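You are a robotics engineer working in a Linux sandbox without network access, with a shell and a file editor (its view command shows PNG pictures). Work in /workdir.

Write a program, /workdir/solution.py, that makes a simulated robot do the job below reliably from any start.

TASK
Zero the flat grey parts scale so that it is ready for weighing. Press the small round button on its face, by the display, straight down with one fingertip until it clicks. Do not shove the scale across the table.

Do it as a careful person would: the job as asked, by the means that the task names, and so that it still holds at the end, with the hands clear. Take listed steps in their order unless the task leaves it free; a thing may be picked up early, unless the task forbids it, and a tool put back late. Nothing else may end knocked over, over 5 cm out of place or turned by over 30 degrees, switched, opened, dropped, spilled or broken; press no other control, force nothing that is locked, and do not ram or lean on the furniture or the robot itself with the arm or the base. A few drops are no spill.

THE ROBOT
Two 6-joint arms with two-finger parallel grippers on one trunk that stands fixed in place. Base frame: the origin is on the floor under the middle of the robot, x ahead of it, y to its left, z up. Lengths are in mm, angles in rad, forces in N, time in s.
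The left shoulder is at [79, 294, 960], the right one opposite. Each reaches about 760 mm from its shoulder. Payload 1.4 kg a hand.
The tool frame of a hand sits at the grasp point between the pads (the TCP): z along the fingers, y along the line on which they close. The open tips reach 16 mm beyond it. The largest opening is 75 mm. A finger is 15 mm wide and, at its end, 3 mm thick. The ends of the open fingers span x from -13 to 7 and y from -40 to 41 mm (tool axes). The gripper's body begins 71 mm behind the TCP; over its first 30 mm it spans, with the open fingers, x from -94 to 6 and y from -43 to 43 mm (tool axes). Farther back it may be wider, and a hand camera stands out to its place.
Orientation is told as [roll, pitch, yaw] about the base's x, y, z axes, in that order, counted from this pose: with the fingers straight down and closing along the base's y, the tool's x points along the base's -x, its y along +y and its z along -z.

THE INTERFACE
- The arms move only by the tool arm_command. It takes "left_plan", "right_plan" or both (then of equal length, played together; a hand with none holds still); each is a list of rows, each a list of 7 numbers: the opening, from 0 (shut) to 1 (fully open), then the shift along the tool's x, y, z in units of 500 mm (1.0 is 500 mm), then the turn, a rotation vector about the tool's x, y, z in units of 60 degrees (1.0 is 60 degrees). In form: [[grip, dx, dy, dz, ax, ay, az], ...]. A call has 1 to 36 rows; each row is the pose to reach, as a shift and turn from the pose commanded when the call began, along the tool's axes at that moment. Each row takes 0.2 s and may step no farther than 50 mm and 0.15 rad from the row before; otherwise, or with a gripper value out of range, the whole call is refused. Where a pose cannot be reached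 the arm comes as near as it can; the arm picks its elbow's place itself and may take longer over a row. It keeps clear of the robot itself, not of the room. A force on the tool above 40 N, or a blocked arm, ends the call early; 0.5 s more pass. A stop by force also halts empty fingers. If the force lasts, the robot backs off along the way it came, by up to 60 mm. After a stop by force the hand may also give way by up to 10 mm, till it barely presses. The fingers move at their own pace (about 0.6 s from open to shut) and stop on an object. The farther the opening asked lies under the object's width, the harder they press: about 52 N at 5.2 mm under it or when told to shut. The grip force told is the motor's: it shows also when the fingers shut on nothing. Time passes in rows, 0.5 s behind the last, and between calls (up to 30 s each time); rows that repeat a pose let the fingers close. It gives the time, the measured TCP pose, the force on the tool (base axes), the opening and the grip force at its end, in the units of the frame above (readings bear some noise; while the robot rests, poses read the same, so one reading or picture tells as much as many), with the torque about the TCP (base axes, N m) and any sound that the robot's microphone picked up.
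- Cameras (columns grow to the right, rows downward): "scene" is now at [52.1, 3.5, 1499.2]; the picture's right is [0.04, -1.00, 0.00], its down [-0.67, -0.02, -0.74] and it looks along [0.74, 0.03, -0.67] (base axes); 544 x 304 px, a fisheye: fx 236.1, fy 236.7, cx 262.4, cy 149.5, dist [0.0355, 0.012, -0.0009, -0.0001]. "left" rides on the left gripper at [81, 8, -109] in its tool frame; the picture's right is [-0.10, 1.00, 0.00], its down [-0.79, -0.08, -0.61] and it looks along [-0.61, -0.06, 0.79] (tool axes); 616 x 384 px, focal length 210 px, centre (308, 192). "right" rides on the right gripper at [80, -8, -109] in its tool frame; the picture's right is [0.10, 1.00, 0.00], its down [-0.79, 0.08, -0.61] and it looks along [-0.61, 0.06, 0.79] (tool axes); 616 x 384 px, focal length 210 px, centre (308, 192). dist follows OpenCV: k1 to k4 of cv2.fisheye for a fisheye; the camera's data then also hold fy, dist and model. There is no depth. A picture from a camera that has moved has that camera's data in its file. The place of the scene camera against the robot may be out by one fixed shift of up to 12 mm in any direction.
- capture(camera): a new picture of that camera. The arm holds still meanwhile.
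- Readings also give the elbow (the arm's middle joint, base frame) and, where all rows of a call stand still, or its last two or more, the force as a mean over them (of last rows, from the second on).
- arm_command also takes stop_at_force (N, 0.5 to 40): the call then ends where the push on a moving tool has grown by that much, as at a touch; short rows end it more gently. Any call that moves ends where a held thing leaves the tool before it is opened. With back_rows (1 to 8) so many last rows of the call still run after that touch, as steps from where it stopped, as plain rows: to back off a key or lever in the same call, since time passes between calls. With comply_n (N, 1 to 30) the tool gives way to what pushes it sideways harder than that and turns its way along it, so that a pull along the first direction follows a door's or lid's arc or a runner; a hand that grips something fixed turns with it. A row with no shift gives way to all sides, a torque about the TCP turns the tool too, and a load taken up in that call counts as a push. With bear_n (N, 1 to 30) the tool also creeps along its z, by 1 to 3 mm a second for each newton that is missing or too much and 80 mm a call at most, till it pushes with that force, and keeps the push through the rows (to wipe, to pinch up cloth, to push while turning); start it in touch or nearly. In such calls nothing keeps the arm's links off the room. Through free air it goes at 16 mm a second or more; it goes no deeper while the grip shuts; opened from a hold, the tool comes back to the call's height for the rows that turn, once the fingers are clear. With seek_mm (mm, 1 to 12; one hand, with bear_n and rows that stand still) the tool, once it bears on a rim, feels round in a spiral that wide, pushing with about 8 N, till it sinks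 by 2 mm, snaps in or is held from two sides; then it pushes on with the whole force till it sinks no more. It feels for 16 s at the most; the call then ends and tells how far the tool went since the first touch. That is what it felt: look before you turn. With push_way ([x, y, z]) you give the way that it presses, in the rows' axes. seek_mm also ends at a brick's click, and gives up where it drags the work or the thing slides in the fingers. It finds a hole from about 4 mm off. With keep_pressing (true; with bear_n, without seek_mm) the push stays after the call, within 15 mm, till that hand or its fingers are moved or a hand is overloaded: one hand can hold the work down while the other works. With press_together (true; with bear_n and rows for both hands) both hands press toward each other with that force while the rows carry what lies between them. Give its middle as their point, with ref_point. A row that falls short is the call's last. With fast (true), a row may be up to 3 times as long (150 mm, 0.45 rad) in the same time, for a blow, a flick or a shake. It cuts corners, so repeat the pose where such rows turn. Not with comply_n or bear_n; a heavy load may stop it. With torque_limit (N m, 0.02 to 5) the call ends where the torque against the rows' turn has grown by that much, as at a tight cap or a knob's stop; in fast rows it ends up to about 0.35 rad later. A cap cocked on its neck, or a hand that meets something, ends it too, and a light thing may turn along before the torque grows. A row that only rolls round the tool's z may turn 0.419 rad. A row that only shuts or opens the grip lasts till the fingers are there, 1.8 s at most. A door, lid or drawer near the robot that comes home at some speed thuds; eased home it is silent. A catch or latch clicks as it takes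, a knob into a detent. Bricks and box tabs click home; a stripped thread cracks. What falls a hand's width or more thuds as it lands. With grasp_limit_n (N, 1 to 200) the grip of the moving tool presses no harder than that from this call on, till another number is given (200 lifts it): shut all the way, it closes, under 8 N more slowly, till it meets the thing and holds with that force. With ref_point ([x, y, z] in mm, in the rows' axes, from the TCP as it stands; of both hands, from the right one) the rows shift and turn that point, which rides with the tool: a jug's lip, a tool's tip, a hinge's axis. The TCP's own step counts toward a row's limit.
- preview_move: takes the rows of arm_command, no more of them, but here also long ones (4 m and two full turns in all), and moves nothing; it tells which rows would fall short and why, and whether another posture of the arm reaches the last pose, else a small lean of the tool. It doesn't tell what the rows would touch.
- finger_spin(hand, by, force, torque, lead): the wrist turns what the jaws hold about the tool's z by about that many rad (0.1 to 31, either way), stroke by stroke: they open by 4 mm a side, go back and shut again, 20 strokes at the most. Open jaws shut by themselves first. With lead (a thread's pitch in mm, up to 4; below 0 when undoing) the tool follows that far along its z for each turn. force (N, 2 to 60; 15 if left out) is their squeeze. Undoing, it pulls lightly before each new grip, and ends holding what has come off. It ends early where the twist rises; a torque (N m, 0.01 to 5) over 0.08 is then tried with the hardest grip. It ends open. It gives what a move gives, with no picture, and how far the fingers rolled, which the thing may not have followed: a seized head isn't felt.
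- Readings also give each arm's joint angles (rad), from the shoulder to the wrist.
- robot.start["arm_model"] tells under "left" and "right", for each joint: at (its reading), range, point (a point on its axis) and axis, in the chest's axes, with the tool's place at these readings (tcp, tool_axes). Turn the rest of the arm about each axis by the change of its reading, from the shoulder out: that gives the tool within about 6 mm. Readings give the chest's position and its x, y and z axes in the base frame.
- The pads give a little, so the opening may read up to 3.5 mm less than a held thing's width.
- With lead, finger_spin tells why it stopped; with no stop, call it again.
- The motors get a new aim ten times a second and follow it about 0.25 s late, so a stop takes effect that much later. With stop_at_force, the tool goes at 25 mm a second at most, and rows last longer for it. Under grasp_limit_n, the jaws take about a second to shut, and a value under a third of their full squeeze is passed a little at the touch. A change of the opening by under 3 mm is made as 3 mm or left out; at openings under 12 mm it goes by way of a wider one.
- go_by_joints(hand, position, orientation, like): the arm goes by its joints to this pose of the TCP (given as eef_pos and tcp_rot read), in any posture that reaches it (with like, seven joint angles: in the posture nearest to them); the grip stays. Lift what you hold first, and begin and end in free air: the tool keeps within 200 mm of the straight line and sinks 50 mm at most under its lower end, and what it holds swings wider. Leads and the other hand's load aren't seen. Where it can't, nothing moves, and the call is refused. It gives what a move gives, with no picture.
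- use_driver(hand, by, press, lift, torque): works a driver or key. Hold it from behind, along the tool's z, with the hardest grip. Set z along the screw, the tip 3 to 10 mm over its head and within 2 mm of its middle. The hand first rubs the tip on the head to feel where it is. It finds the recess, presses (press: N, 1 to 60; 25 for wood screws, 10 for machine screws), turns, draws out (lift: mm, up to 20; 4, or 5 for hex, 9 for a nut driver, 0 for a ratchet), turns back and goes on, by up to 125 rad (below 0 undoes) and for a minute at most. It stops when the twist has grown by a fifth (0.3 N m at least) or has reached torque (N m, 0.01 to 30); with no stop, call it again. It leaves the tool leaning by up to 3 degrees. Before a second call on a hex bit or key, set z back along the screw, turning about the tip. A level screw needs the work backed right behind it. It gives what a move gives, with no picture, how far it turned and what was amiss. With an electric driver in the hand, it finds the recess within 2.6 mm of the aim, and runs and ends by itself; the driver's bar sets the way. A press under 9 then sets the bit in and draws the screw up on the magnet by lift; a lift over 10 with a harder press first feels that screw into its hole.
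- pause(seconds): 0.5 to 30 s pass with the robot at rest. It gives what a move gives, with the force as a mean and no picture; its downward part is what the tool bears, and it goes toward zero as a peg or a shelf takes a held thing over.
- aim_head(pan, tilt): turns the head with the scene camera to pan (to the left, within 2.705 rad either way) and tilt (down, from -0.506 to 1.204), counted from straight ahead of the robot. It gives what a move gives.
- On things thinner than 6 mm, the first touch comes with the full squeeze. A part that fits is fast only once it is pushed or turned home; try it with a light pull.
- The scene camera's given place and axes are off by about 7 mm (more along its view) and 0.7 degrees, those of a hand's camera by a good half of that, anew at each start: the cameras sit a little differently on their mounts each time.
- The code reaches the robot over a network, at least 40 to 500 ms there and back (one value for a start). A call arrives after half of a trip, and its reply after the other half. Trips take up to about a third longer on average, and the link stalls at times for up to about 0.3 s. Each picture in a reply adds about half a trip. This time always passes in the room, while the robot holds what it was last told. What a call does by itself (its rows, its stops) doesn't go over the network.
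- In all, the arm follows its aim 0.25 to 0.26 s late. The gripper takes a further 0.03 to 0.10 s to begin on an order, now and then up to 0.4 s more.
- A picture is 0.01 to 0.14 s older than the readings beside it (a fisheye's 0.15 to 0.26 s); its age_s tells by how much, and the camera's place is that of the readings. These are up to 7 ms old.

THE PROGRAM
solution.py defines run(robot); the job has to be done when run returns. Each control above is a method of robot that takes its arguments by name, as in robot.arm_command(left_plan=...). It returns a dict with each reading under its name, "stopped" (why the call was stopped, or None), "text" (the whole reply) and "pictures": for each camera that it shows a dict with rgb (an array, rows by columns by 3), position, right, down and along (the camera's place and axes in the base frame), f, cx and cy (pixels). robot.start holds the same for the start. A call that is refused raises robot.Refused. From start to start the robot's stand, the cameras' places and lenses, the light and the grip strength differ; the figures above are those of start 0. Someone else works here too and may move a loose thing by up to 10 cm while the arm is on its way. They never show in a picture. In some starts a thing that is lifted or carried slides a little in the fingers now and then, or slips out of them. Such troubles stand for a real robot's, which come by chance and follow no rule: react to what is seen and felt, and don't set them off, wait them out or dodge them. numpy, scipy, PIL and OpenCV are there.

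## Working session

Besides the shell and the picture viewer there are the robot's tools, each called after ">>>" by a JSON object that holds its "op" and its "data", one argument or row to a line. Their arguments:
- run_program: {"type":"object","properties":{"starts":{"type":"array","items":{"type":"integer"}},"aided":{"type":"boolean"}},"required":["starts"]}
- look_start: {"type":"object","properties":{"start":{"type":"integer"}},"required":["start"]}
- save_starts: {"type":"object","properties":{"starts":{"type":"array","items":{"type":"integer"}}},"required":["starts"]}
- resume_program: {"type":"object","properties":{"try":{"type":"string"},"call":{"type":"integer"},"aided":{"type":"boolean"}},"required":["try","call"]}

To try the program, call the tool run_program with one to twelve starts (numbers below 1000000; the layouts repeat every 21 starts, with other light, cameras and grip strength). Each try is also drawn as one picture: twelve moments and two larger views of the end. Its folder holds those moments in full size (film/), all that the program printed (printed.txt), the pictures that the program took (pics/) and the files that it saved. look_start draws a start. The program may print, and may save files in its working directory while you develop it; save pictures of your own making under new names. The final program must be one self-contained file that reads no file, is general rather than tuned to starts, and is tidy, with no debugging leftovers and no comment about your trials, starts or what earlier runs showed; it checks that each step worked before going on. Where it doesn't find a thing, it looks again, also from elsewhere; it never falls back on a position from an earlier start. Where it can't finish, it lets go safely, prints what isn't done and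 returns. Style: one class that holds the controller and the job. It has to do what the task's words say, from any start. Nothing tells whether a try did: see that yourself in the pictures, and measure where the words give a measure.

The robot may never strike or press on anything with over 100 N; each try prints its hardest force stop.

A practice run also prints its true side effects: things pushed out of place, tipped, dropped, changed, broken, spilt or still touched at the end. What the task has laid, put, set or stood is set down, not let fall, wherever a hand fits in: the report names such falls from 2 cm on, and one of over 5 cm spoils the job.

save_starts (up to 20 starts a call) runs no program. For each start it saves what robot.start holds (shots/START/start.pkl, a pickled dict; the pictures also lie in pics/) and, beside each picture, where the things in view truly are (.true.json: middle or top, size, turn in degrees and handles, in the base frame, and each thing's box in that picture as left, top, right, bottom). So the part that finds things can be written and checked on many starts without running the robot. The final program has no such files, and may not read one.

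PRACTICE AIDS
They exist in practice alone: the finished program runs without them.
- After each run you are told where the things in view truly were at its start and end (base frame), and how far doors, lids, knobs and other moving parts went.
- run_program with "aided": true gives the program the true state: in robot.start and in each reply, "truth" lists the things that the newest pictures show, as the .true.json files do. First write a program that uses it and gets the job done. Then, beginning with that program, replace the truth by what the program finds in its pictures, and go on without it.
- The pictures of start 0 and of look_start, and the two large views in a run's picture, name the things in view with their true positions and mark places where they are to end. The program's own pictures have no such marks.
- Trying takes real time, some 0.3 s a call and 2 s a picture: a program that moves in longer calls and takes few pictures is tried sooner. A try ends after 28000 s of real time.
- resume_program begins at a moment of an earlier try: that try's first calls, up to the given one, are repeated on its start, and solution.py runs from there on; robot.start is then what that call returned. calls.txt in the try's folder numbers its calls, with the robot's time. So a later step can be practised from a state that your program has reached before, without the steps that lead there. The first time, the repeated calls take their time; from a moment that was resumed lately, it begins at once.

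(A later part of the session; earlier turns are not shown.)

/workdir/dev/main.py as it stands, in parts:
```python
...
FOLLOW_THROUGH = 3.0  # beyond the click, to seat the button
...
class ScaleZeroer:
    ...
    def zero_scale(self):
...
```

>>> {"op": "run_program", "data": {
  "starts": [3,1,2,5,6,7,10,11,12,13]
}}

```text
start 3: the program ran to its end; ended at 49 s after 28 calls; force stops 0; side effects: none; picture: runs/008_start3/film.png
truly, at the start (base frame, mm): parts scale middle [800.0, 55.0, 776.0], turned -90.0 degrees
truly, at the end (base frame, mm): parts scale tare button middle [714.0, -1.0, 786.0], slid to -0.0 (shut 0.0, open 2.0); parts scale middle [800.0, 55.0, 776.0], turned -90.0 degrees
truly, parts that move: parts scale tare button slides from 0 (shut) to 2 (open) mm: -0 at the start, -0 to 1.2 on the way, -0 at the end
Done: the scale's button was pressed and clicked.
left lean 56 looks 11 minq 0.55 [1.6, -1.3, 3.6] | click | [2.1, -1.2, 0.6] | [3.0, -1.7, -0.1] | [3.5, -2.0, -0.4]

start 1: the program ran to its end; ended at 43 s after 26 calls; force stops 0; side effects: none; picture: runs/008_start1/film.png
truly, at the start (base frame, mm): parts scale middle [760.0, -45.0, 778.0], turned -94.0 degrees
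truly, at the end (base frame, mm): parts scale middle [760.0, -45.0, 778.0], turned -94.0 degrees
truly, parts that move: parts scale tare button slides from 0 (shut) to 2 (open) mm: -0 at the start, -0 to 2 on the way, -0 at the end
Done: the scale's button was pressed and clicked.
right lean 38 looks 10 minq 0.51 [0.5, 1.2, -0.2] | click | [-0.2, 1.6, -1.0] | [-0.1, 1.6, -1.9] | [0.8, 1.9, -2.0]

start 2: the program ran to its end; ended at 44 s after 26 calls; force stops 0; side effects: none; picture: runs/008_start2/film.png
truly, at the start (base frame, mm): parts scale tare button middle [688.0, -22.0, 782.0], slid to -0.0 (shut 0.0, open 2.0); parts scale middle [775.0, 31.0, 772.0], turned -92.0 degrees
truly, at the end (base frame, mm): parts scale middle [775.0, 31.0, 772.0], turned -92.0 degrees
truly, parts that move: parts scale tare button slides from 0 (shut) to 2 (open) mm: -0 at the start, -0 to 2 on the way, -0 at the end
Done: the scale's button was pressed and clicked.
right lean 50 looks 10 minq 0.5 [0.1, -0.6, 0.0] | click | [1.2, 0.4, -0.9] | [1.7, 0.6, -1.6] | [1.7, 0.5, -2.1]

start 5: the program ran to its end; ended at 51 s after 28 calls; force stops 0; side effects: none; picture: runs/008_start5/film.png
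truly, at the start (base frame, mm): parts scale middle [769.0, 88.0, 760.0], turned -88.0 degrees
truly, at the end (base frame, mm): parts scale tare button middle [685.0, 30.0, 770.0], slid to -0.0 (shut 0.0, open 2.0); parts scale middle [769.0, 88.0, 760.0], turned -88.0 degrees
truly, parts that move: parts scale tare button slides from 0 (shut) to 2 (open) mm: -0 at the start, -0 to 2 on the way, -0 at the end
Done: the scale's button was pressed and clicked.
left lean 50 looks 11 minq 0.55 [0.5, -0.7, 0.7] | [0.6, -0.9, -0.5] | click | [0.6, -0.7, -1.6] | [3.5, -2.0, -1.8] | [4.4, -2.4, -1.9]

start 6: the program ran to its end; ended at 47 s after 26 calls; force stops 0; side effects: none; picture: runs/008_start6/film.png
truly, at the start (base frame, mm): parts scale middle [786.0, -26.0, 778.0], turned -95.0 degrees
truly, at the end (base frame, mm): parts scale middle [786.0, -26.0, 778.0], turned -95.0 degrees
truly, parts that move: parts scale tare button slides from 0 (shut) to 2 (open) mm: -0 at the start, -0 to 1.9 on the way, -0 at the end
Done: the scale's button was pressed and clicked.
right lean 42 looks 10 minq 0.5 [2.0, 0.1, 1.2] | click | [3.0, 0.5, -0.2] | [3.2, 0.6, -1.1] | [3.2, 0.7, -1.4]

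start 7: the program ran to its end; ended at 46 s after 26 calls; force stops 0; side effects: none; picture: runs/008_start7/film.png
truly, at the start (base frame, mm): parts scale tare button middle [675.0, -96.0, 773.0], slid to -0.0 (shut 0.0, open 2.0); parts scale middle [765.0, -47.0, 763.0], turned -94.0 degrees
truly, at the end (base frame, mm): parts scale middle [765.0, -47.0, 763.0], turned -94.0 degrees
truly, parts that move: parts scale tare button slides from 0 (shut) to 2 (open) mm: -0 at the start, -0 to 2 on the way, -0 at the end
Done: the scale's button was pressed and clicked.
right lean 36 looks 10 minq 0.45 [1.2, -0.4, 0.7] | click | [1.2, -0.4, -1.2] | [1.1, -0.3, -2.0] | [1.3, -0.4, -2.1]

start 10: the program ran to its end; ended at 91 s after 59 calls; force stops 0; side effects: none; picture: runs/008_start10/film.png
truly, at the start (base frame, mm): parts scale tare button middle [689.0, -53.0, 780.0], slid to -0.0 (shut 0.0, open 2.0); parts scale middle [775.0, 1.0, 770.0], turned -90.0 degrees
truly, at the end (base frame, mm): parts scale tare button middle [689.0, -53.0, 780.0], slid to -0.0 (shut 0.0, open 2.0); parts scale middle [775.0, 1.0, 770.0], turned -90.0 degrees
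truly, parts that move: parts scale tare button slides from 0 (shut) to 2 (open) mm: -0 at the start, -0 to 2 on the way, -0 at the end
Setback: the fingertip did not settle over the button.
Done: the scale's button was pressed and clicked.
left lean 58 looks 25 minq 0.41 [-1.7, 0.6, 0.6] | click | [0.9, -0.5, -0.6] | [1.9, -1.1, -2.1] | [2.2, -1.2, -2.1]

start 11: the program ran to its end; ended at 49 s after 32 calls; force stops 0; side effects: none; picture: runs/008_start11/film.png
truly, at the start (base frame, mm): parts scale tare button middle [689.0, -86.0, 779.0], slid to -0.0 (shut 0.0, open 2.0); parts scale middle [779.0, -38.0, 768.0], turned -95.0 degrees
truly, at the end (base frame, mm): parts scale middle [779.0, -38.0, 768.0], turned -95.0 degrees
truly, parts that move: parts scale tare button slides from 0 (shut) to 2 (open) mm: -0 at the start, -0 to 2 on the way, -0 at the end
Done: the scale's button was pressed and clicked.
right lean 40 looks 13 minq 0.51 [-1.5, -0.8, 0.1] | [-1.8, -0.2, 0.3] | click | [-1.4, -0.1, -0.8] | [-1.8, 0.2, -1.7] | [-1.1, 0.5, -1.7]

start 12: the program ran to its end; ended at 48 s after 28 calls; force stops 0; side effects: none; picture: runs/008_start12/film.png
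truly, at the start (base frame, mm): parts scale middle [774.0, 83.0, 768.0], turned -85.0 degrees
truly, at the end (base frame, mm): parts scale tare button middle [694.0, 21.0, 778.0], slid to -0.0 (shut 0.0, open 2.0); parts scale middle [774.0, 83.0, 768.0], turned -85.0 degrees
truly, parts that move: parts scale tare button slides from 0 (shut) to 2 (open) mm: -0 at the start, -0 to 2 on the way, -0 at the end
Done: the scale's button was pressed and clicked.
left lean 50 looks 11 minq 0.53 [0.4, -1.6, 0.2] | [1.7, -1.6, -0.3] | click | [1.9, -0.8, -0.1] | [1.9, -0.8, -1.1] | [2.8, -1.2, -1.3]

start 13: the program ran to its end; ended at 56 s after 24 calls; force stops 0; side effects: none; picture: runs/008_start13/film.png
truly, at the start (base frame, mm): parts scale tare button middle [664.0, 2.0, 770.0], slid to -0.0 (shut 0.0, open 2.0); parts scale middle [751.0, 55.0, 760.0], turned -91.0 degrees
truly, at the end (base frame, mm): parts scale tare button middle [664.0, 2.0, 770.0], slid to -0.0 (shut 0.0, open 2.0); parts scale middle [751.0, 55.0, 760.0], turned -91.0 degrees
truly, parts that move: parts scale tare button slides from 0 (shut) to 2 (open) mm: -0 at the start, -0 to 1.6 on the way, -0 at the end
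Done: the scale's button was pressed and clicked.
left lean 44 looks 9 minq 0.52 click | [-0.4, -1.3, 1.0] | click | [0.9, -2.0, -0.2] | [2.2, -2.9, -0.8]
```

```bash
cd /workdir; sed -n 3,36p runs/008_start10/dbg.txt | cut -c1-130
cat dev/main.py > solution.py; cat >> solution.py <<'E'

FORCE_STEP=0.5;FOLLOW_THROUGH=7.
class Dbg(ScaleZeroer):
    inpress=False
    def press(s,g):
        s.inpress=True;s.out=[];r=super().press(g);s.inpress=False;print(' | '.join(s.out));return r
    def listen(s,r):
        if s.inpress:
            t=[x['now'] for x in r['truth'] if 'now' in x]
            if 'clock' in r:s.out.append(f"F{len(s.out)*.5} fz{r[s.hand+'_wrist_force'][2]} {r.get('heard','')}")
            else:s.out[-1]+=f"{r.get('heard','')} {t}"
        return super().listen(r)
    def look(s,x):
        g=super().look(x)
        if s.inpress and g is not None:s.out[-1]+=f' r{np.hypot(*g[:2]):.1f} z{g[2]:.1f}'
        return g
def run(robot):Dbg(robot).zero_scale()
E
```

```text
head [676.4 -46.4 793. ] [-89.5] [59. 35. 11. 41.]
posture right [666.5] [22.4 42. ]
posture left [707.] [-29.3  54. ]
right 13.9 err [-3.  -5.6  8.1] F [-7.3, -3.1, -0.7] elbow 1.133 35.1   
    gap [-78.1   8.6 130.5] b [677.2 -46.8 804.1] w [-90.9  -2.9   3.8   1.4] q [73. 39. 78. 66.] tip [  1.5  -1.1 -10.2]
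posture right [667.2] [22.3 42. ]
right 17.4 err [2.7 4.3 4.7] F [-7.4, -2.0, -1.0] elbow 0.908 35.1   
    gap [-36.6   2.5  87.9] b [686.2 -55.8 802.8] w [-91.3  -2.7   4.    1.8] q [71. 42. 79. 66.] tip [ 1.2 -1.1 -9.1]
right 21.4 err [4.3 0.1 4.2] F [-5.4, -1.8, 1.1] elbow 0.391 35.1   
    gap [-15.1   8.7  49.9] b [702.8 -67.9 801.7] w [-92.3  -2.4   4.4   2.1] q [64. 39. 73. 60.] tip [ 0.8 -1.2 -8.4]
right 23.0 err [-8.6  8.9  3.7] F [-2.3, -0.1, 0.5] elbow 0.314 35.1   OOR
    gap [-14.6   9.3  48.8] b [704.7 -69.  802. ] w [-92.4  -2.4   4.4   2.1] q [63. 39. 73. 60.] tip [ 0.8 -1.2 -8.4]
right 24.7 err [-14.6   8.6  -2. ] F [-1.8, -0.3, 0.9] elbow 0.297 35.1   OOR
    gap [-14.9   9.6  48.1] b [704.9 -69.6 801.9] w [-92.4  -2.4   4.3   2.1] q [63. 41. 74. 60.] tip [ 0.8 -1.2 -8.4]
right 26.0 err [-14.5  10.   -0.8] F [-1.7, 0.0, 1.6] elbow 0.284 35.1   OOR
    gap [-13.9   8.   48.8] b [704.4 -67.6 802.3] w [-92.3  -2.4   4.3   2.1] q [64. 40. 74. 60.] tip [ 0.8 -1.2 -8.4]
right 27.4 err [-12.9   5.   -0.9] F [-1.7, 0.0, 0.8] elbow 0.272 35.1   OOR
    gap [-10.4  -1.2  48.3] b [702.1 -61.6 803.6] w [-91.9  -2.5   4.1   2. ] q [65. 47. 77. 63.] tip [ 0.8 -1.2 -8.4]
right 28.9 err [-11.4  -1.5  19. ] F [-0.6, 0.7, -0.3] elbow 0.241 35.1   OOR
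    gap [ -4.6 -19.2  40.4] b [695.1 -45.6 805.6] w [-90.7  -2.8   3.9   1.7] q [68. 57. 75. 67.] tip [ 0.8 -1.2 -8.9]
right 30.5 err [ -7.5 -17.6 -26.8] F [0.1, -0.1, -2.6] elbow 0.222 35.1   OOR
    gap [ -2.4 -18.5  34. ] b [692.1 -44.2 796.9] w [-90.6  -2.5   2.5   1.6] q [66. 57. 78. 67.] tip [ 0.8 -1.2 -8.9]
right 32.0 err [ -2.2 -16.3 -10.5] F [0.0, 0.3, -3.9] elbow 0.229 35.1   OOR
    gap [ -5.9 -17.8  27.8] b [693.7 -43.2 807.6] w [-90.7  -2.9   4.    1.7] q [63. 56. 77. 65.] tip [ 0.8 -1.2 -8.4]
right 33.6 err [ -5.9 -16.  -18. ] F [0.4, -0.8, -3.2] elbow 0.229 35.1   OOR
    gap [ -5.7 -15.8  31.7] b [693.  -43.1 806.3] w [-90.7  -2.9   3.9   1.7] q [64. 54. 79. 65.] tip [ 0.8 -1.2 -8.4]
right 35.2 err [ -6.2 -13.3 -14.3] F [-0.1, -1.0, -2.7] elbow 0.23 35.1   OOR
    gap [ -5.6 -13.8  35.4] b [693.2 -42.6 806.6] w [-90.7  -2.8   3.9   1.7] q [66. 54. 78. 66.] tip [ 0.8 -1.2 -8.4]
right 36.8 err [ -6.1 -10.1  13.1] F [-0.3, -0.3, -0.5] elbow 0.241 35.1   OOR
    gap [ -5.9 -10.5  35.2] b [692.9 -42.2 806.3] w [-90.7  -2.8   3.8   1.7] q [62. 52. 78. 63.] tip [ 0.8 -1.2 -8.4]
right 38.5 err [-2.9 -4.6 24.4] F [-2.0, -1.8, 2.8] elbow 0.271 35.1   OOR
    gap [-1.6 -4.6 36.1] b [693.  -41.4 806.4] w [-90.6  -2.9   3.9   1.6] q [61. 49. 73. 61.] tip [ 0.8 -1.2 -8.4]
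right 42.1 err [ -2.4   4.5 -18.1] F [7.9, 3.0, 0.2] elbow 0.71 35.1   
right 47.0 err [-0.4  2.6  5.2] F [2.8, 0.5, 0.9] elbow 1.766 35.1   
```

>>> {"op": "run_program", "data": {
  "starts": [3,13,5],
  "aided": true
}}

```text
start 3: the program ran to its end; ended at 68 s after 47 calls; force stops 0; side effects: scale tipped; scale was pushed out of place; scale is still touched; scale tare is still touched; picture: runs/009_start3/film.png
truly, at the start (base frame, mm): parts scale middle [800.0, 55.0, 776.0], turned -90.0 degrees
truly, at the end (base frame, mm): parts scale tare button middle [303.0, 271.0, 955.0], slid to -0.0 (shut 0.0, open 2.0); parts scale middle [255.0, 282.0, 865.0], turned 23.0 degrees
truly, parts that move: parts scale tare button slides from 0 (shut) to 2 (open) mm: -0 at the start, -0 to 1.6 on the way, -0 at the end
F0.0 fz2.8 click [-0.0] r0.9 z1.2 | F0.5 fz2.2  [0.1] r1.2 z1.2 | F1.0 fz0.9 click [0.6] r2.5 z0.5 | F1.5 fz1.1  [1.3] r3.1 z-0.5 | F2.0 fz-0.2  [1.3] r3.2 z-0.6 | F2.5 fz0.9  [0.9] r2.7 z-0.2 | F3.0 fz1.8  [1.2] r2.1 z-0.5 | F3.5 fz1.1  [1.4] r2.1 z-0.7 | F4.0 fz2.0  [1.5] r2.1 z-0.7 | F4.5 fz1.2  [1.5] r1.8 z-0.7 | F5.0 fz2.4  [1.5] r1.7 z-0.7 | F5.5 fz3.7  [1.5] r1.6 z-0.7 | F6.0 fz3.9  [1.6] r1.2 z-0.6 | F6.5 fz4.4  [1.6] r0.2 z0.3 | F7.0 fz6.0  | F7.5 fz-4.8 
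Done: the scale's button was pressed and clicked.

start 13: the program ran to its end; ended at 91 s after 47 calls; force stops 0; side effects: none; picture: runs/009_start13/film.png
truly, at the start (base frame, mm): parts scale tare button middle [664.0, 2.0, 770.0], slid to -0.0 (shut 0.0, open 2.0); parts scale middle [751.0, 55.0, 760.0], turned -91.0 degrees
truly, at the end (base frame, mm): parts scale tare button middle [664.0, 2.0, 770.0], slid to -0.0 (shut 0.0, open 2.0); parts scale middle [751.0, 55.0, 760.0], turned -91.0 degrees
truly, parts that move: parts scale tare button slides from 0 (shut) to 2 (open) mm: -0 at the start, -0 to 1.8 on the way, -0 at the end
F0.0 fz2.3 click [-0.0] r1.2 z1.0 | F0.5 fz2.6  [0.3] r1.8 z0.9 | F1.0 fz1.2 click [1.1] r2.7 z-0.0 | F1.5 fz2.2  [1.3] r3.9 z-0.6 | F2.0 fz1.2  [1.7] r3.8 z-1.0 | F2.5 fz3.3  [1.7] r3.3 z-1.0 | F3.0 fz2.5  [1.7] r3.2 z-0.8 | F3.5 fz2.4  [1.7] r2.6 z-0.4 | F4.0 fz1.4  [1.7] r2.5 z-0.5 | F4.5 fz2.4  [1.7] r2.3 z-0.5 | F5.0 fz2.8  [1.8] r2.3 z-0.6 | F5.5 fz3.7  [1.8] r2.2 z-0.6 | F6.0 fz3.9  [1.8] r1.7 z-0.1 | F6.5 fz4.1  [1.8] r1.7 z-0.2 | F7.0 fz5.7  | F7.5 fz-2.1 
Done: the scale's button was pressed and clicked.

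start 5: the program ran to its end; ended at 76 s after 51 calls; force stops 0; side effects: none; picture: runs/009_start5/film.png
truly, at the start (base frame, mm): parts scale middle [769.0, 88.0, 760.0], turned -88.0 degrees
truly, at the end (base frame, mm): parts scale tare button middle [685.0, 30.0, 770.0], slid to -0.0 (shut 0.0, open 2.0); parts scale middle [769.0, 88.0, 760.0], turned -88.0 degrees
truly, parts that move: parts scale tare button slides from 0 (shut) to 2 (open) mm: -0 at the start, -0 to 2 on the way, -0 at the end
F0.0 fz1.8  [-0.0] r0.6 z0.5 | F0.5 fz1.9  [0.0] r0.9 z0.1 | F1.0 fz2.8 click [0.5] r1.3 z-0.5 | F1.5 fz3.3  [1.2] r1.5 z-1.2 | F2.0 fz3.5  [1.4] r2.1 z-1.7 | F2.5 fz3.2  [1.7] r2.1 z-2.0 | F3.0 fz3.0  [2.0] r1.4 z-1.8 | F3.5 fz3.6  [2.0] r1.4 z-1.9 | F4.0 fz3.5  [2.0] r1.6 z-1.9 | F4.5 fz4.3  [2.0] r1.6 z-1.9 | F5.0 fz4.8  [2.0] r1.7 z-1.9 | F5.5 fz5.2  [2.0] r1.8 z-2.0 | F6.0 fz5.8  [2.0] r1.7 z-1.9 | F6.5 fz5.5  [2.0] r1.1 z-1.3 | F7.0 fz5.2  [2.0] r1.9 z-2.1 | F7.5 fz6.0  [2.0] r1.2 z-1.4 | F8.0 fz7.3  | F8.5 fz-2.1 
Done: the scale's button was pressed and clicked.
```

```bash
cd /workdir && cat dev/main.py && cat dev/dbg.py && ls runs | tail -30 && ls runs/009_start3 runs/009_start3/*
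```

```text
"""Zero the parts scale: press its tare button straight down with one fingertip.

Lengths are in mm, angles in rad and forces in N.

A "fit" is seven numbers that lay the model of the scale's face over a picture:
the top of the button (x, y, z), the scale's yaw, and the rotation vector by
which the camera is truly turned against its reading.
"""
import itertools

import cv2
import numpy as np
from scipy.spatial.transform import Rotation

# The scale's face, from its middle: x to the reader's right, y away from the reader.
FACE_HALF = np.array([84.0, 109.0])
CORNER_RADIUS = 21.0
DISPLAY_AT = np.array([0.2, -85.7])
DISPLAY_HALF = np.array([30.0, 12.1])
BUTTON_AT = np.array([54.7, -86.0])
BUTTON_RADIUS = 8.6
BUTTON_HEIGHT = 2.6
BENCH_HEIGHT = 780.0  # middle of the range of heights that is searched

# The hand leans forward and lies on its side, so that one finger is the lowest.
HANDS = ("right", "left")
FINGERS_DOWN = np.diag([-1.0, 1.0, -1.0])
PARKED = {"left": np.array([300.0, 300.0, 980.0]), "right": np.array([300.0, -300.0, 980.0])}
GRIP = 0.46
ROLL = np.radians(95)
LEANS = np.radians(np.arange(20, 63, 2))
ELBOW = 3
ELBOW_EASY, ELBOW_LEAST = 0.8, 0.33
JOINT_STIFFNESS = np.array([80, 80, 80, 80, 40, 10, 10]) * 1000.0  # N mm per rad

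# Tool frame: where the lower finger's end touches down, and its corner that the camera sees.
FINGERTIP = np.array([3.5, -22.0, 16.0])
FINGER_CORNER = np.array([7.0, -18.8, 16.0])
FINGER_THICKNESS = 3.0
# A finger's end in its hand's picture, in pixels outward and rootward from that corner.
FINGER_OUTLINE = np.array([(-3.3, 18), (-3.0, 8), (-1.4, 0), (1.4, 0), (11.5, 18)])

VIEW_HEIGHT = 130.0
HOVER_HEIGHTS = (50.0, 22.0, 9.0)
AIM_TOLERANCE = 2.5
FORCE_STEP = 1.5
FOLLOW_THROUGH = 3.0  # beyond the click, to seat the button
MOST_FORCE = 15.0

# Searches for the face: how far round the guess, the lifts, yaws and camera tilts
# (degrees) tried, the guess's uncertainty, and the edge search widths (pixels).
HEAD_SEARCH = dict(
    reach=400, blur=0.4, keep=8, lifts=(-80, -40, 0, 40, 80), yaws=range(-180, 180, 4),
    tilts=(0,), sigma=(500, 500, 60, 3, 0.004, 0.004, 0.004), widths=(3, 2, 2))
WIDE_SEARCH = dict(
    reach=140, blur=1.0, keep=50, lifts=(-36, -18, 0, 18, 36), yaws=range(-12, 13, 4),
    tilts=(-6, -3, 0, 3, 6), sigma=(60, 60, 20, 0.05, 0.07, 0.07, 0.05),
    widths=(10, 7, 5, 3, 2, 2))
NEAR_SEARCH = dict(
    reach=40, blur=1.0, keep=20, lifts=(-8, 0, 8), yaws=(-3, 0, 3),
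    tilts=(-2, 0, 2), sigma=(20, 20, 8, 0.02, 0.02, 0.02, 0.01), widths=(10, 7, 5, 3, 2, 2))
HEAD_AIMS = ((0.0, 0.8), (0.45, 0.8), (-0.45, 0.8), (0.1, 0.6), (-0.1, 1.0))
ATTEMPTS = 5
UP = np.array([0.0, 0.0, 1.0])


class ScaleZeroer:
    """Finds the scale, steers a fingertip onto its button by sight and presses it."""

    def __init__(self, robot):
        self.robot = robot
        self.readings = robot.start
        self.commanded = {hand: self.pose(hand) for hand in HANDS}
        self.mounts = {hand: self.camera_mount(hand) for hand in HANDS}
        self.parts, self.edge_points, self.edge_normals = self.face_edges()
        self.hand = None
        self.fit = None
        self.backdrop = None
        self.fingertip = None
        self.sounds = ""
        self.clicked = False
        self.trouble = None

    # ---- the job ----

    def zero_scale(self):
        for attempt in range(ATTEMPTS):
            try:
                if self.park() and self.find_scale() and self.approach(attempt):
                    self.work_button()
            except self.robot.Refused as refusal:
                self.fail(f"a call was refused ({refusal})")
            clear = self.withdraw()
            if self.clicked:
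                break
        if self.clicked:
            print("Done: the scale's button was pressed and clicked.")
        else:
            print(f"Not done: the scale is not zeroed, because {self.trouble}.")
        if not clear:
            print("Not done: the hands did not get back to their places.")

    def fail(self, trouble):
        print(f"Setback: {trouble}.")
        self.trouble = trouble
        return False

    def listen(self, reply):
        self.sounds += str(reply.get("heard", ""))
        return reply

    def park(self):
        """Take both hands aside, clear of the table and of the head's view."""
        for hand in HANDS:
            away = np.linalg.norm(self.pose(hand)[0] - PARKED[hand]) > 25
            if away and not self.travel(hand, PARKED[hand], FINGERS_DOWN):
                return self.fail(f"the {hand} hand did not get out of the way")
        self.hand = None
        return True

    def find_scale(self):
        """Look for the scale with the head, in one direction after another."""
        for pan, tilt in HEAD_AIMS:
            self.readings = self.robot.aim_head(pan=pan, tilt=tilt)
            self.readings = self.robot.pause(seconds=0.5)
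            view = self.capture("scene")
            ray = view["axes"][2]
            middle = view["position"] + ray * (BENCH_HEIGHT - view["position"][2]) / ray[2]
            self.fit, match = self.locate(view, np.r_[middle, -np.pi / 2, 0, 0, 0], HEAD_SEARCH)
            if match["outline"] > 0.4 and match["display"] > 0.1:
                return True
        return self.fail("the head camera does not show the scale")

    def approach(self, attempt):
        """Bring a hand high over the button and find the scale in that hand's camera."""
        options = sorted((*self.posture(hand), hand) for hand in HANDS)
        options = [option for option in options if np.isfinite(option[0])]
        if not options:
            return self.fail("the button is out of reach")
        _, heading, lean, self.hand = options[attempt % len(options)]
        eye, axes = self.mounts[self.hand]
        self.fingertip = axes @ (FINGERTIP - eye)
        self.backdrop = None
        rotation = self.orientation(heading, lean)
        for back, aside in ((50, 40), (90, 90), (50, -10)):
            tip = self.fit[:3] + self.turn(heading * UP) @ [-back, aside, VIEW_HEIGHT]
            if not self.travel(self.hand, tip - rotation @ FINGERTIP, rotation):
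                return self.fail("the hand did not get over the scale")
            if self.look(WIDE_SEARCH) is not None:
                return True
        return self.fail("the hand camera does not show the scale")

    def work_button(self):
        """Line up and press; after a miss, lift the finger and line up anew."""
        strain, heading, lean = self.posture(self.hand)
        if not np.isfinite(strain):
            return self.fail(f"the button is out of the {self.hand} hand's reach")
        rotation = self.orientation(heading, lean)
        tip = self.fit[:3] + self.turn(heading * UP) @ [-20, 0, 80]
        if not self.travel(self.hand, tip - rotation @ FINGERTIP, rotation):
            return self.fail("the hand did not get over the button")
        for _ in range(3):
            gap = self.line_up()
            if gap is None:
                return False
            if self.press(gap):
                return True
        return False

    def line_up(self):
        """Come down by stages; give the gap once the fingertip is just over the button."""
        gap = self.look(WIDE_SEARCH)
        stage = 0
        for _ in range(12):
            if gap is None:
                self.fail("the hand camera lost sight of the scale")
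                return None
            if not self.nudge(HOVER_HEIGHTS[stage] * UP - gap):
                self.fail("the hand was stopped on its way down")
                return None
            gap = self.look(NEAR_SEARCH)
            if gap is None:
                continue
            miss = np.hypot(*gap[:2])
            if miss < AIM_TOLERANCE and gap[2] < HOVER_HEIGHTS[-1] + 7:
                return gap
            stage = 0 if miss > 15 else min(stage + 1, len(HOVER_HEIGHTS) - 1)
        self.fail("the fingertip did not settle over the button")
        return None

    def press(self, gap):
        """Set the fingertip on the button, push it home through its click, and lift off."""
        position, rotation = self.commanded[self.hand]
        position = position - gap * [0.5, 0.5, 1.0]
        shift, twist = self.give_per_newton(self.hand)
        self.sounds = ""
        trouble = "the button did not click"
        enough = MOST_FORCE
        for force in itertools.count(0, FORCE_STEP):
            moved = self.move(self.hand, position + force * shift,
                              self.turn(force * twist) @ rotation, stride=5)
            if "click" in self.sounds:
                enough = min(enough, force + FOLLOW_THROUGH)
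            if force >= enough:
                break
            gap = self.look(NEAR_SEARCH) if moved else None
            if gap is None or np.hypot(*gap[:2]) > BUTTON_RADIUS - 2:
                trouble = "the fingertip did not stay on the button"
                break
            position = position - [0.6 * gap[0], 0.6 * gap[1], max(gap[2] - 3, 0)]
        self.clicked = "click" in self.sounds
        self.move(self.hand, position + HOVER_HEIGHTS[0] * UP, rotation, stride=12)
        return self.clicked or self.fail(trouble)

    def withdraw(self):
        """Lift the working hand and park it; tell whether both hands are parked."""
        try:
            if self.hand is not None:
                self.nudge(np.array([-30.0, 0.0, 70.0]))
            return self.park()
        except self.robot.Refused as refusal:
            return self.fail(f"a call was refused ({refusal})")

    # ---- motion ----

    @staticmethod
    def turn(vector):
        return Rotation.from_rotvec(vector).as_matrix()

    def orientation(self, heading, lean):
        return (self.turn(heading * UP) @ self.turn([0, -lean, 0])
                @ FINGERS_DOWN @ self.turn(ROLL * UP))

    def pose(self, hand):
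        rotation = Rotation.from_euler("xyz", self.readings[f"{hand}_tcp_rot"]).as_matrix()
        return np.array(self.readings[f"{hand}_eef_pos"], float), rotation @ FINGERS_DOWN

    def move(self, hand, position, rotation, stride):
        """Ease the commanded pose along a straight line; tell whether nothing stopped it."""
        start, axes = self.commanded[hand]
        shift = axes.T @ (position - start)
        twist = Rotation.from_matrix(axes.T @ rotation).as_rotvec()
        count = max(np.linalg.norm(shift) / stride, np.linalg.norm(twist) / 0.09)
        count = int(np.clip(np.ceil(count), 3, 34))
        shares = (1 - np.cos(np.pi * np.arange(1, count + 1) / count)) / 2
        whole = np.r_[shift / 500, twist / np.radians(60)]
        rows = [[GRIP, *(share * whole).tolist()] for share in (*shares, 1, 1)]
        self.readings = self.listen(self.robot.arm_command(**{f"{hand}_plan": rows}))
        stopped = self.readings["stopped"] is not None
        fell_short = "out of reach" in self.readings["text"]
        self.commanded[hand] = self.pose(hand) if stopped or fell_short else (position, rotation)
        return not stopped

    def travel(self, hand, position, rotation):
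        """Go through free air to a pose; tell whether the hand arrived."""
        self.commanded[hand] = self.pose(hand)
        return (self.move(hand, position, rotation, stride=25)
                and np.linalg.norm(self.pose(hand)[0] - position) < 35)

    def nudge(self, shift):
        position, rotation = self.commanded[self.hand]
        return self.move(self.hand, position + shift, rotation, stride=8)

    # ---- kinematics ----

    def tool_at(self, hand, joints):
        """The tool's pose at these joint angles."""
        model = self.robot.start["arm_model"][hand]
        position, rotation = np.array(model["tcp"]), np.array(model["tool_axes"]).T
        turns = self.turn(np.array(model["axis"]) * (joints - model["at"])[:, None])
        for point, turn in zip(np.array(model["point"])[::-1], turns[::-1]):
            position, rotation = point + turn @ (position - point), turn @ rotation
        chest = np.array(self.robot.start["chest axes"]).T
        return self.robot.start["chest position"] + chest @ position, chest @ rotation

    def jacobian(self, hand, joints):
        """The tool's shift and turn per radian of each joint, one row a joint."""
        position, rotation = self.tool_at(hand, joints)
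        step = 1e-3
        poses = [self.tool_at(hand, joints + change) for change in np.eye(len(joints)) * step]
        shifts = np.array([moved - position for moved, _ in poses])
        twists = Rotation.from_matrix([turned @ rotation.T for _, turned in poses]).as_rotvec()
        return shifts / step, twists / step

    def elbow_angle(self, hand, tip, rotation):
        """The elbow's angle with the fingertip at this place; 0 if it can't get there."""
        low, high = np.array(self.robot.start["arm_model"][hand]["range"]).T
        joints = (low + high) / 2
        for _ in range(40):
            position, axes = self.tool_at(hand, joints)
            twist = Rotation.from_matrix(rotation @ axes.T).as_rotvec()
            error = np.r_[tip - rotation @ FINGERTIP - position, 300 * twist]
            if np.linalg.norm(error) < 0.2:
                return joints[ELBOW]
            shifts, twists = self.jacobian(hand, joints)
            slopes = np.c_[shifts, 300 * twists]
            step = np.linalg.solve(slopes @ slopes.T + 100 * np.eye(len(joints)), slopes @ error)
            joints = np.clip(joints + step / max(1, np.abs(step).max() / 0.3), low, high)
        return 0.0

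    def posture(self, hand):
        """Strain, heading and the least lean at which the hand reaches the button with ease."""
        shoulder = np.add(self.robot.start["arm_model"][hand]["point"][0],
                          self.robot.start["chest position"])
        way = self.fit[:2] - shoulder[:2]
        heading = np.arctan2(way[1], way[0])
        for lean in LEANS:
            elbow = self.elbow_angle(hand, self.fit[:3] + 20 * UP, self.orientation(heading, lean))
            if elbow > ELBOW_EASY:
                break
        return np.linalg.norm(way) if elbow > ELBOW_LEAST else np.inf, heading, lean

    def give_per_newton(self, hand):
        """Shift and turn of the command that make the soft joints push 1 N straight down.

        A command that only goes deeper would also push forward, and so skid the
        fingertip off the button or shove the scale.
        """
        joints = np.array(self.readings[f"{hand}_joint angles"], float)
        shifts, twists = self.jacobian(hand, joints)
        levers = (shifts + np.cross(twists, self.pose(hand)[1] @ FINGERTIP)) @ -UP
        give = levers / JOINT_STIFFNESS
        return give @ shifts, give @ twists

    # ---- cameras ----

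    def camera_mount(self, hand):
        """The hand camera's place and axes in the tool frame."""
        picture = self.robot.start["pictures"].get(hand)
        picture = picture or self.robot.capture(camera=hand)["pictures"][hand]
        position, rotation = self.pose(hand)
< truncated lines 333-356 >
... search)
        if match["outline"] < 0.3 or match["button"] < 0.2 or match["all"] < 0.38:
            return None
        self.fit = fit
        return view["position"] + self.turn(fit[4:]) @ view["axes"].T @ self.fingertip - fit[:3]

    def find_fingertip(self, view):
        """Place the fingertip in the camera's frame, from both finger ends and their spacing.

        The fingers stay put in their hand's pictures, so the brightest of each pixel
        over these pictures shows them dark on a ground free of cracks and shadows.
        """
        grey = view["grey"]
        self.backdrop = grey if self.backdrop is None else np.maximum(self.backdrop, grey)
        eye, axes = self.mounts[self.hand]
        corners = (FINGER_CORNER * [[1, 1, 1], [1, -1, 1]] - eye) @ axes.T
        pixels = (corners / corners[:, 2:] @ view["lens"].T)[:, :2]
        across = (pixels[1] - pixels[0]) / np.linalg.norm(pixels[1] - pixels[0])
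        rootward = np.array([-across[1], across[0]])

        zoom, margin, apex, size = 6, 22, np.array([7, 5]), np.array([24, 23])
        wedge = np.ones(size[::-1] * zoom, np.float32)
        cv2.fillPoly(wedge, [np.int32((FINGER_OUTLINE + apex) * zoom)], 0)
        wedge = cv2.GaussianBlur(wedge, (0, 0), 0.7 * zoom)
        rays = []
        for pixel, outward in zip(pixels, (-across, across)):
            frame = np.c_[outward, rootward]
            warp = np.c_[frame / zoom, pixel - frame @ (apex + margin)]
            patch = cv2.warpAffine(self.backdrop, warp, ((size + 2 * margin) * zoom).tolist(),
                                   flags=cv2.INTER_CUBIC | cv2.WARP_INVERSE_MAP)
            _, match, _, at = cv2.minMaxLoc(cv2.matchTemplate(patch, wedge, cv2.TM_CCOEFF_NORMED))
            if match < 0.85:
                return
            rays.append(np.linalg.solve(view["lens"], [*warp @ [*(at + apex * zoom), 1], 1]))
        spacing = self.readings[f"{self.hand}_gripper_width"] + FINGER_THICKNESS
        depths = np.linalg.lstsq(np.c_[-rays[0], rays[1]], spacing * axes[:, 1], rcond=None)[0]
        corner = depths[0] * rays[0]
        if np.linalg.norm(corner - corners[0]) < 18:
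            self.fingertip = corner + axes @ (FINGERTIP - FINGER_CORNER)

    # ---- finding the scale's face in a view ----

    @staticmethod
    def face_edges():
        """Points on the edges of the face: their part, place and outward normal."""
        edges = []
        boxes = (("outline", np.zeros(2), FACE_HALF, CORNER_RADIUS + 4, 9),
                 ("display", DISPLAY_AT, DISPLAY_HALF, 4, 5))
        for part, middle, half, inset, pitch in boxes:
            for normal in np.array([[1.0, 0], [0, 1], [-1, 0], [0, -1]]):
                along = np.array([-normal[1], normal[0]])
                span = abs(along @ half) - inset
                for offset in np.linspace(-span, span, int(2 * span / pitch) + 1):
                    edges.append((part, [*middle + normal * half + offset * along, 0], [*normal, 0]))
        for angle in np.radians(np.arange(15, 360, 30)):
            normal = np.array([np.cos(angle), np.sin(angle)])
            centre = np.sign(normal) * (FACE_HALF - CORNER_RADIUS)
            edges.append(("outline", [*centre + CORNER_RADIUS * normal, 0], [*normal, 0]))
        for angle in np.radians(np.arange(0, 360, 20)):
            normal = np.array([np.cos(angle), np.sin(angle)])
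            rim = BUTTON_AT + BUTTON_RADIUS * normal
            edges.append(("button", [*rim, BUTTON_HEIGHT], [*normal, 0]))
        return [np.array(column) for column in zip(*edges)]

    def projection(self, view, fit):
        """The 3 x 4 matrix from the face's frame to the view's pixels."""
        yaw = self.turn(fit[3] * UP)
        middle = fit[:3] - yaw @ [*BUTTON_AT, BUTTON_HEIGHT]
        camera = view["lens"] @ view["axes"] @ self.turn(fit[4:]).T
        return camera @ np.c_[yaw, middle - view["position"]]

    def project(self, view, fit, points):
        matrix = self.projection(view, fit)
        scaled = points @ matrix[:, :3].T + matrix[:, 3]
        return scaled[:, :2] / np.maximum(scaled[:, 2:], 1.0)

    def locate(self, view, guess, search):
        """The best fit round a guess, and how well each part of the face matches (0 to 1)."""
        soft = cv2.GaussianBlur(view["tone"], (0, 0), search["blur"])
        eye, tilts = view["position"], np.radians(search["tilts"])
        seeds = []
        for lift, yaw, roll, pitch in itertools.product(
                search["lifts"], np.radians(search["yaws"]), tilts, tilts):
            seed = guess + [0, 0, 0, yaw, roll, pitch, 0]
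            ray = self.turn([roll, pitch, 0]) @ (guess[:3] - eye)
            seed[:3] = eye + ray * (guess[2] + lift - eye[2]) / ray[2]
            seeds.append(self.slide(view, soft, seed, search["reach"]))
        seeds.sort(key=lambda scored: -scored[0])
        seeds = [guess] + [seed for _, seed in seeds[:search["keep"]]]
        fits = [self.refine(view, seed, guess, search) for seed in seeds]
        return max(fits, key=lambda fitted: fitted[1]["all"])

    def slide(self, view, tone, seed, reach):
        """Slide a fit in its plane to where a smooth plate with display and button lies."""
        cell = 4.0
        steps = int(reach / cell)
        half = np.ceil((FACE_HALF + reach) / cell).astype(int) + 5
        grid = np.array([[1, 0, -half[0]], [0, 1, -half[1]], [0, 0, 0], [0, 0, 1 / cell]])
        plan = cv2.warpPerspective(
            tone, self.projection(view, seed) @ grid, (2 * half + 1).tolist(),
            flags=cv2.INTER_LINEAR | cv2.WARP_INVERSE_MAP, borderMode=cv2.BORDER_REPLICATE)

        def capped(contrast, level):
            return contrast / np.sqrt(contrast * contrast + level * level)

        def edginess(dx, dy):
            slope = cv2.Sobel(plan, -1, dx, dy, scale=0.25)
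            return capped(np.sqrt(cv2.transform(slope * slope, np.ones((1, 3)))), 0.12)

        def mean(image, at, span):
            boxed = cv2.blur(image, [2 * int(side / cell) + 1 for side in span])
            column, row = half + np.round(np.array(at) / cell).astype(int)
            return boxed[row - steps:row + steps + 1, column - steps:column + steps + 1]

        wide, long = FACE_HALF
        sides, ends = edginess(1, 0), edginess(0, 1)
        outline = sum(mean(sides, (sign * wide, 0), (0, long - 15))
                      + mean(ends, (0, sign * long), (wide - 15, 0)) for sign in (-1, 1)) / 4
        rough = mean(np.maximum(sides, ends), (0, 10), (wide - 10, long - 35))
        light = plan[..., 0].copy()
        green = light + plan[..., 2]
        beside = (mean(green, DISPLAY_AT + [0, 22], (30, 4))
                  + mean(green, DISPLAY_AT - [52, 0], (12, 8))) / 2
        display = capped(mean(green, DISPLAY_AT, DISPLAY_HALF - 3) - beside, 0.08)
        button = capped(mean(light, BUTTON_AT, (16, 16)) - mean(light, BUTTON_AT, (5, 5)), 0.08)
        _, score, _, at = cv2.minMaxLoc(outline - rough + 0.15 * (display + button))
        shift = self.turn(seed[3] * UP) @ [*(np.array(at) - steps) * cell, 0]
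        return score, seed + [*shift, 0, 0, 0, 0]

    def refine(self, view, fit, guess, search):
        """Draw a fit onto the picture's edges by robust least squares, and rate it."""
        sigma = np.array(search["sigma"])
        for width in search["widths"]:
            edges = self.find_edges(view, fit, width)
            tolerance = max(0.6, width / 4)

            def misses(trial):
                offsets = self.project(view, trial, edges["points"]) - edges["pixels"]
                return np.sum(offsets * edges["across"], axis=1) / tolerance

            for _ in range(4):
                miss = misses(fit)
                slopes = np.array([misses(fit + step) - miss for step in np.diag(sigma) / 100]) * 100
                weighted = slopes * edges["merit"] / (1 + miss ** 2) ** 2
                fit = fit - sigma * np.linalg.solve(weighted @ slopes.T + np.eye(len(fit)),
                                                    weighted @ miss + (fit - guess) / sigma)
        edges = self.find_edges(view, fit, 4)
        hits = edges["merit"] * np.exp(-0.5 * (edges["offsets"] / 0.9) ** 2)
        match = {}
        for part in ("outline", "display", "button"):
            own = self.parts == part
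            match[part] = hits[own].sum() / max(edges["seen"][own].sum(), own.sum() / 2)
        match["all"] = (2 * match["outline"] + match["display"] + match["button"]) / 4
        return fit, match

    def find_edges(self, view, fit, width):
        """For each edge point, the likeliest edge in the picture within so many pixels."""
        outline, display, button = (self.parts == part for part in ("outline", "display", "button"))
        points, normals = self.edge_points.copy(), self.edge_normals
        # On the camera's side the button's dark shape ends at its foot, not its top.
        eye = self.turn(-fit[3] * UP) @ (view["position"] - fit[:3])
        points[button & (normals @ eye > 0), 2] = 0
        pixels = self.project(view, fit, points)
        along = self.project(view, fit, points + np.cross(UP, normals)) - pixels
        across = along[:, ::-1] * [-1, 1] / np.linalg.norm(along, axis=1, keepdims=True)

        def sample(places):
            return cv2.remap(view["tone"], places.astype(np.float32), None, cv2.INTER_LINEAR,
                             borderMode=cv2.BORDER_REPLICATE)

        def inward(values, half_pixels):
            return np.roll(values, half_pixels, axis=1)

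        steps = np.arange(-width - 5, width + 5.01, 0.5)
        line = pixels[:, None] + steps[:, None] * across[:, None]
        spread = along * np.select([outline, display], [4, 2.5], 1.2)[:, None]
        profile = np.mean([sample(line + t * spread[:, None]) for t in np.linspace(-1, 1, 5)], axis=0)
        light = profile[..., 0].copy()
        profile[..., 0] = np.exp(light - light.max(axis=1, keepdims=True))
        change = inward(profile, -2) - inward(profile, 2)
        contrast = np.linalg.norm(change, axis=2)

        # The display is lighter and greener than the face, and the button darker.
        strength = contrast.copy()
        strength[display] = -0.7 * (change[display, :, 0] + change[display, :, 2])
        strength[button] = change[button, :, 0]
        peaks = (strength >= inward(strength, 1)) & (strength > inward(strength, -1))
        peaks &= (np.abs(steps) <= width) & (strength > 0.015)
        # The face's side of an edge is smooth, and not as dark as the scale's shadow.
        busy = np.where(outline[:, None], np.maximum(inward(contrast, 6), inward(contrast, 8)),
                        np.maximum(inward(contrast, -6), inward(contrast, -8)))
        face = np.percentile(sample(self.project(view, fit, 0.7 * points[outline])[None])[..., 0], 35)
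        peaks[outline] &= inward(light, 5)[outline] > face - 0.3
        merit = peaks * strength / (np.abs(strength) + 1.5 * busy + 0.04)
        merit *= 1 - 0.3 * (steps / width) ** 2

        each, best = np.arange(len(points)), merit.argmax(axis=1).clip(1, len(steps) - 2)
        before, top, after = (strength[each, best + k] for k in (-1, 0, 1))
        fraction = (after - before) / np.maximum(2 * top - before - after, 1e-6)
        offsets = steps[best] + 0.25 * np.clip(fraction, -1, 1)
        seen = np.all((pixels > 3) & (pixels < np.array(view["grey"].shape[::-1]) - 4), axis=1)
        return dict(points=points, pixels=pixels + offsets[:, None] * across, across=across,
                    offsets=offsets, merit=merit[each, best] * seen, seen=seen)


def run(robot):
    ScaleZeroer(robot).zero_scale()


import pickle
class Dbg(ScaleZeroer):
    def __init__(s,robot):
        s.lines=[];s.looks=[];s.inpress=False;s.sum=[]
        super().__init__(robot)
    def p(s,*a):
        with np.printoptions(suppress=True,linewidth=220,precision=1): s.lines.append(' '.join(str(x) for x in a))
    def locate(s,view,guess,search):
        r=super().locate(view,guess,search);s.m=r[1];s.f=r[0]
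        s.looks.append(dict(guess=guess,fit=r[0],match=r[1],reach=search['reach'],hand=s.hand))
        if search is HEAD_SEARCH:s.p('head',r[0][:3],np.degrees(r[0][3:4]),(np.array(list(r[1].values()))*100).round())
        return r
    def look(s,search):
        g=super().look(search);eye,ax=s.mounts[s.hand];s.g=g
        s.p('    gap',g,'b',s.f[:3],'w',np.degrees(s.f[3:]),'q',(np.array(list(s.m.values()))*100).round(),'tip',None if s.fingertip is None else ax.T@s.fingertip+eye-FINGERTIP)
        if s.inpress:s.sum.append(str(None if g is None else g.round(1).tolist()))
        return g
    def posture(s,h):
        r=super().posture(h);s.p('posture',h,np.array([r[0]]),np.degrees(r[1:]));s.lean=np.degrees(r[2]);return r
    def press(s,gap):
        s.inpress=True;s.n=0;s.b0=s.fit[:3].copy();s.p('PRESS');r=super().press(gap);s.inpress=False;return r
    def move(s,h,p,R,stride):
        if s.inpress and stride>10:s.look(NEAR_SEARCH)
        ok=super().move(h,p,R,stride);r=s.readings;T,Rm=s.pose(h)
        s.p(h,r['clock'],'err',T-p,'F',r[h+'_wrist_force'],'elbow',r[h+'_joint angles'][3],r[h+'_gripper_width'],r['stopped'] or '',r.get('heard',''),'OOR' if 'out of reach' in r['text'] else '')
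        if s.inpress and stride<10 and r.get('heard'): s.sum.append(str(r['heard']))
        return ok
def run(robot):
    d=Dbg(robot)
    try:d.zero_scale()
    finally:
        open('dbg.txt','w').write('\n'.join(d.lines)+'\n');pickle.dump(d.looks,open('looks.pkl','wb'))
        print(d.looks[-1]['hand'],'lean',round(d.lean),'looks',len(d.looks),'minq',round(min(l['match']['all'] for l in d.looks[1:]),2),' | '.join(d.sum))
004_start8
004_start9
005_start0
005_start3
005_start4
006_start0
006_start17
006_start3
006_start4
006_start8
006_start9
007_start0
007_start17
007_start3
007_start4
007_start8
007_start9
008_start1
008_start10
008_start11
008_start12
008_start13
008_start2
008_start3
008_start5
008_start6
008_start7
009_start13
009_start3
009_start5
runs/009_start3/calls.txt
runs/009_start3/film.png
runs/009_start3/printed.txt
runs/009_start3/solution.py

runs/009_start3:
calls.txt
film
film.png
pics
printed.txt
solution.py

runs/009_start3/film:
00_0s.png
01_5s.png
02_8s.png
03_15s.png
04_22s.png
05_28s.png
06_40s.png
07_46s.png
08_52s.png
09_59s.png
10_68s.png
11_68s.png

runs/009_start3/pics:
000_left.json
000_left.png
000_right.json
000_right.png
000_scene.json
000_scene.png
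006_scene.json
006_scene.png
009_left.json
009_left.png
011_left.json
011_left.png
014_left.json
014_left.png
016_left.json
016_left.png
018_left.json
018_left.png
021_left.json
021_left.png
023_left.json
023_left.png
025_left.json
025_left.png
028_left.json
028_left.png
030_left.json
030_left.png
032_left.json
032_left.png
035_left.json
035_left.png
037_left.json
037_left.png
039_left.json
039_left.png
042_left.json
042_left.png
044_left.json
044_left.png
046_left.json
046_left.png
049_left.json
049_left.png
051_left.json
051_left.png
```

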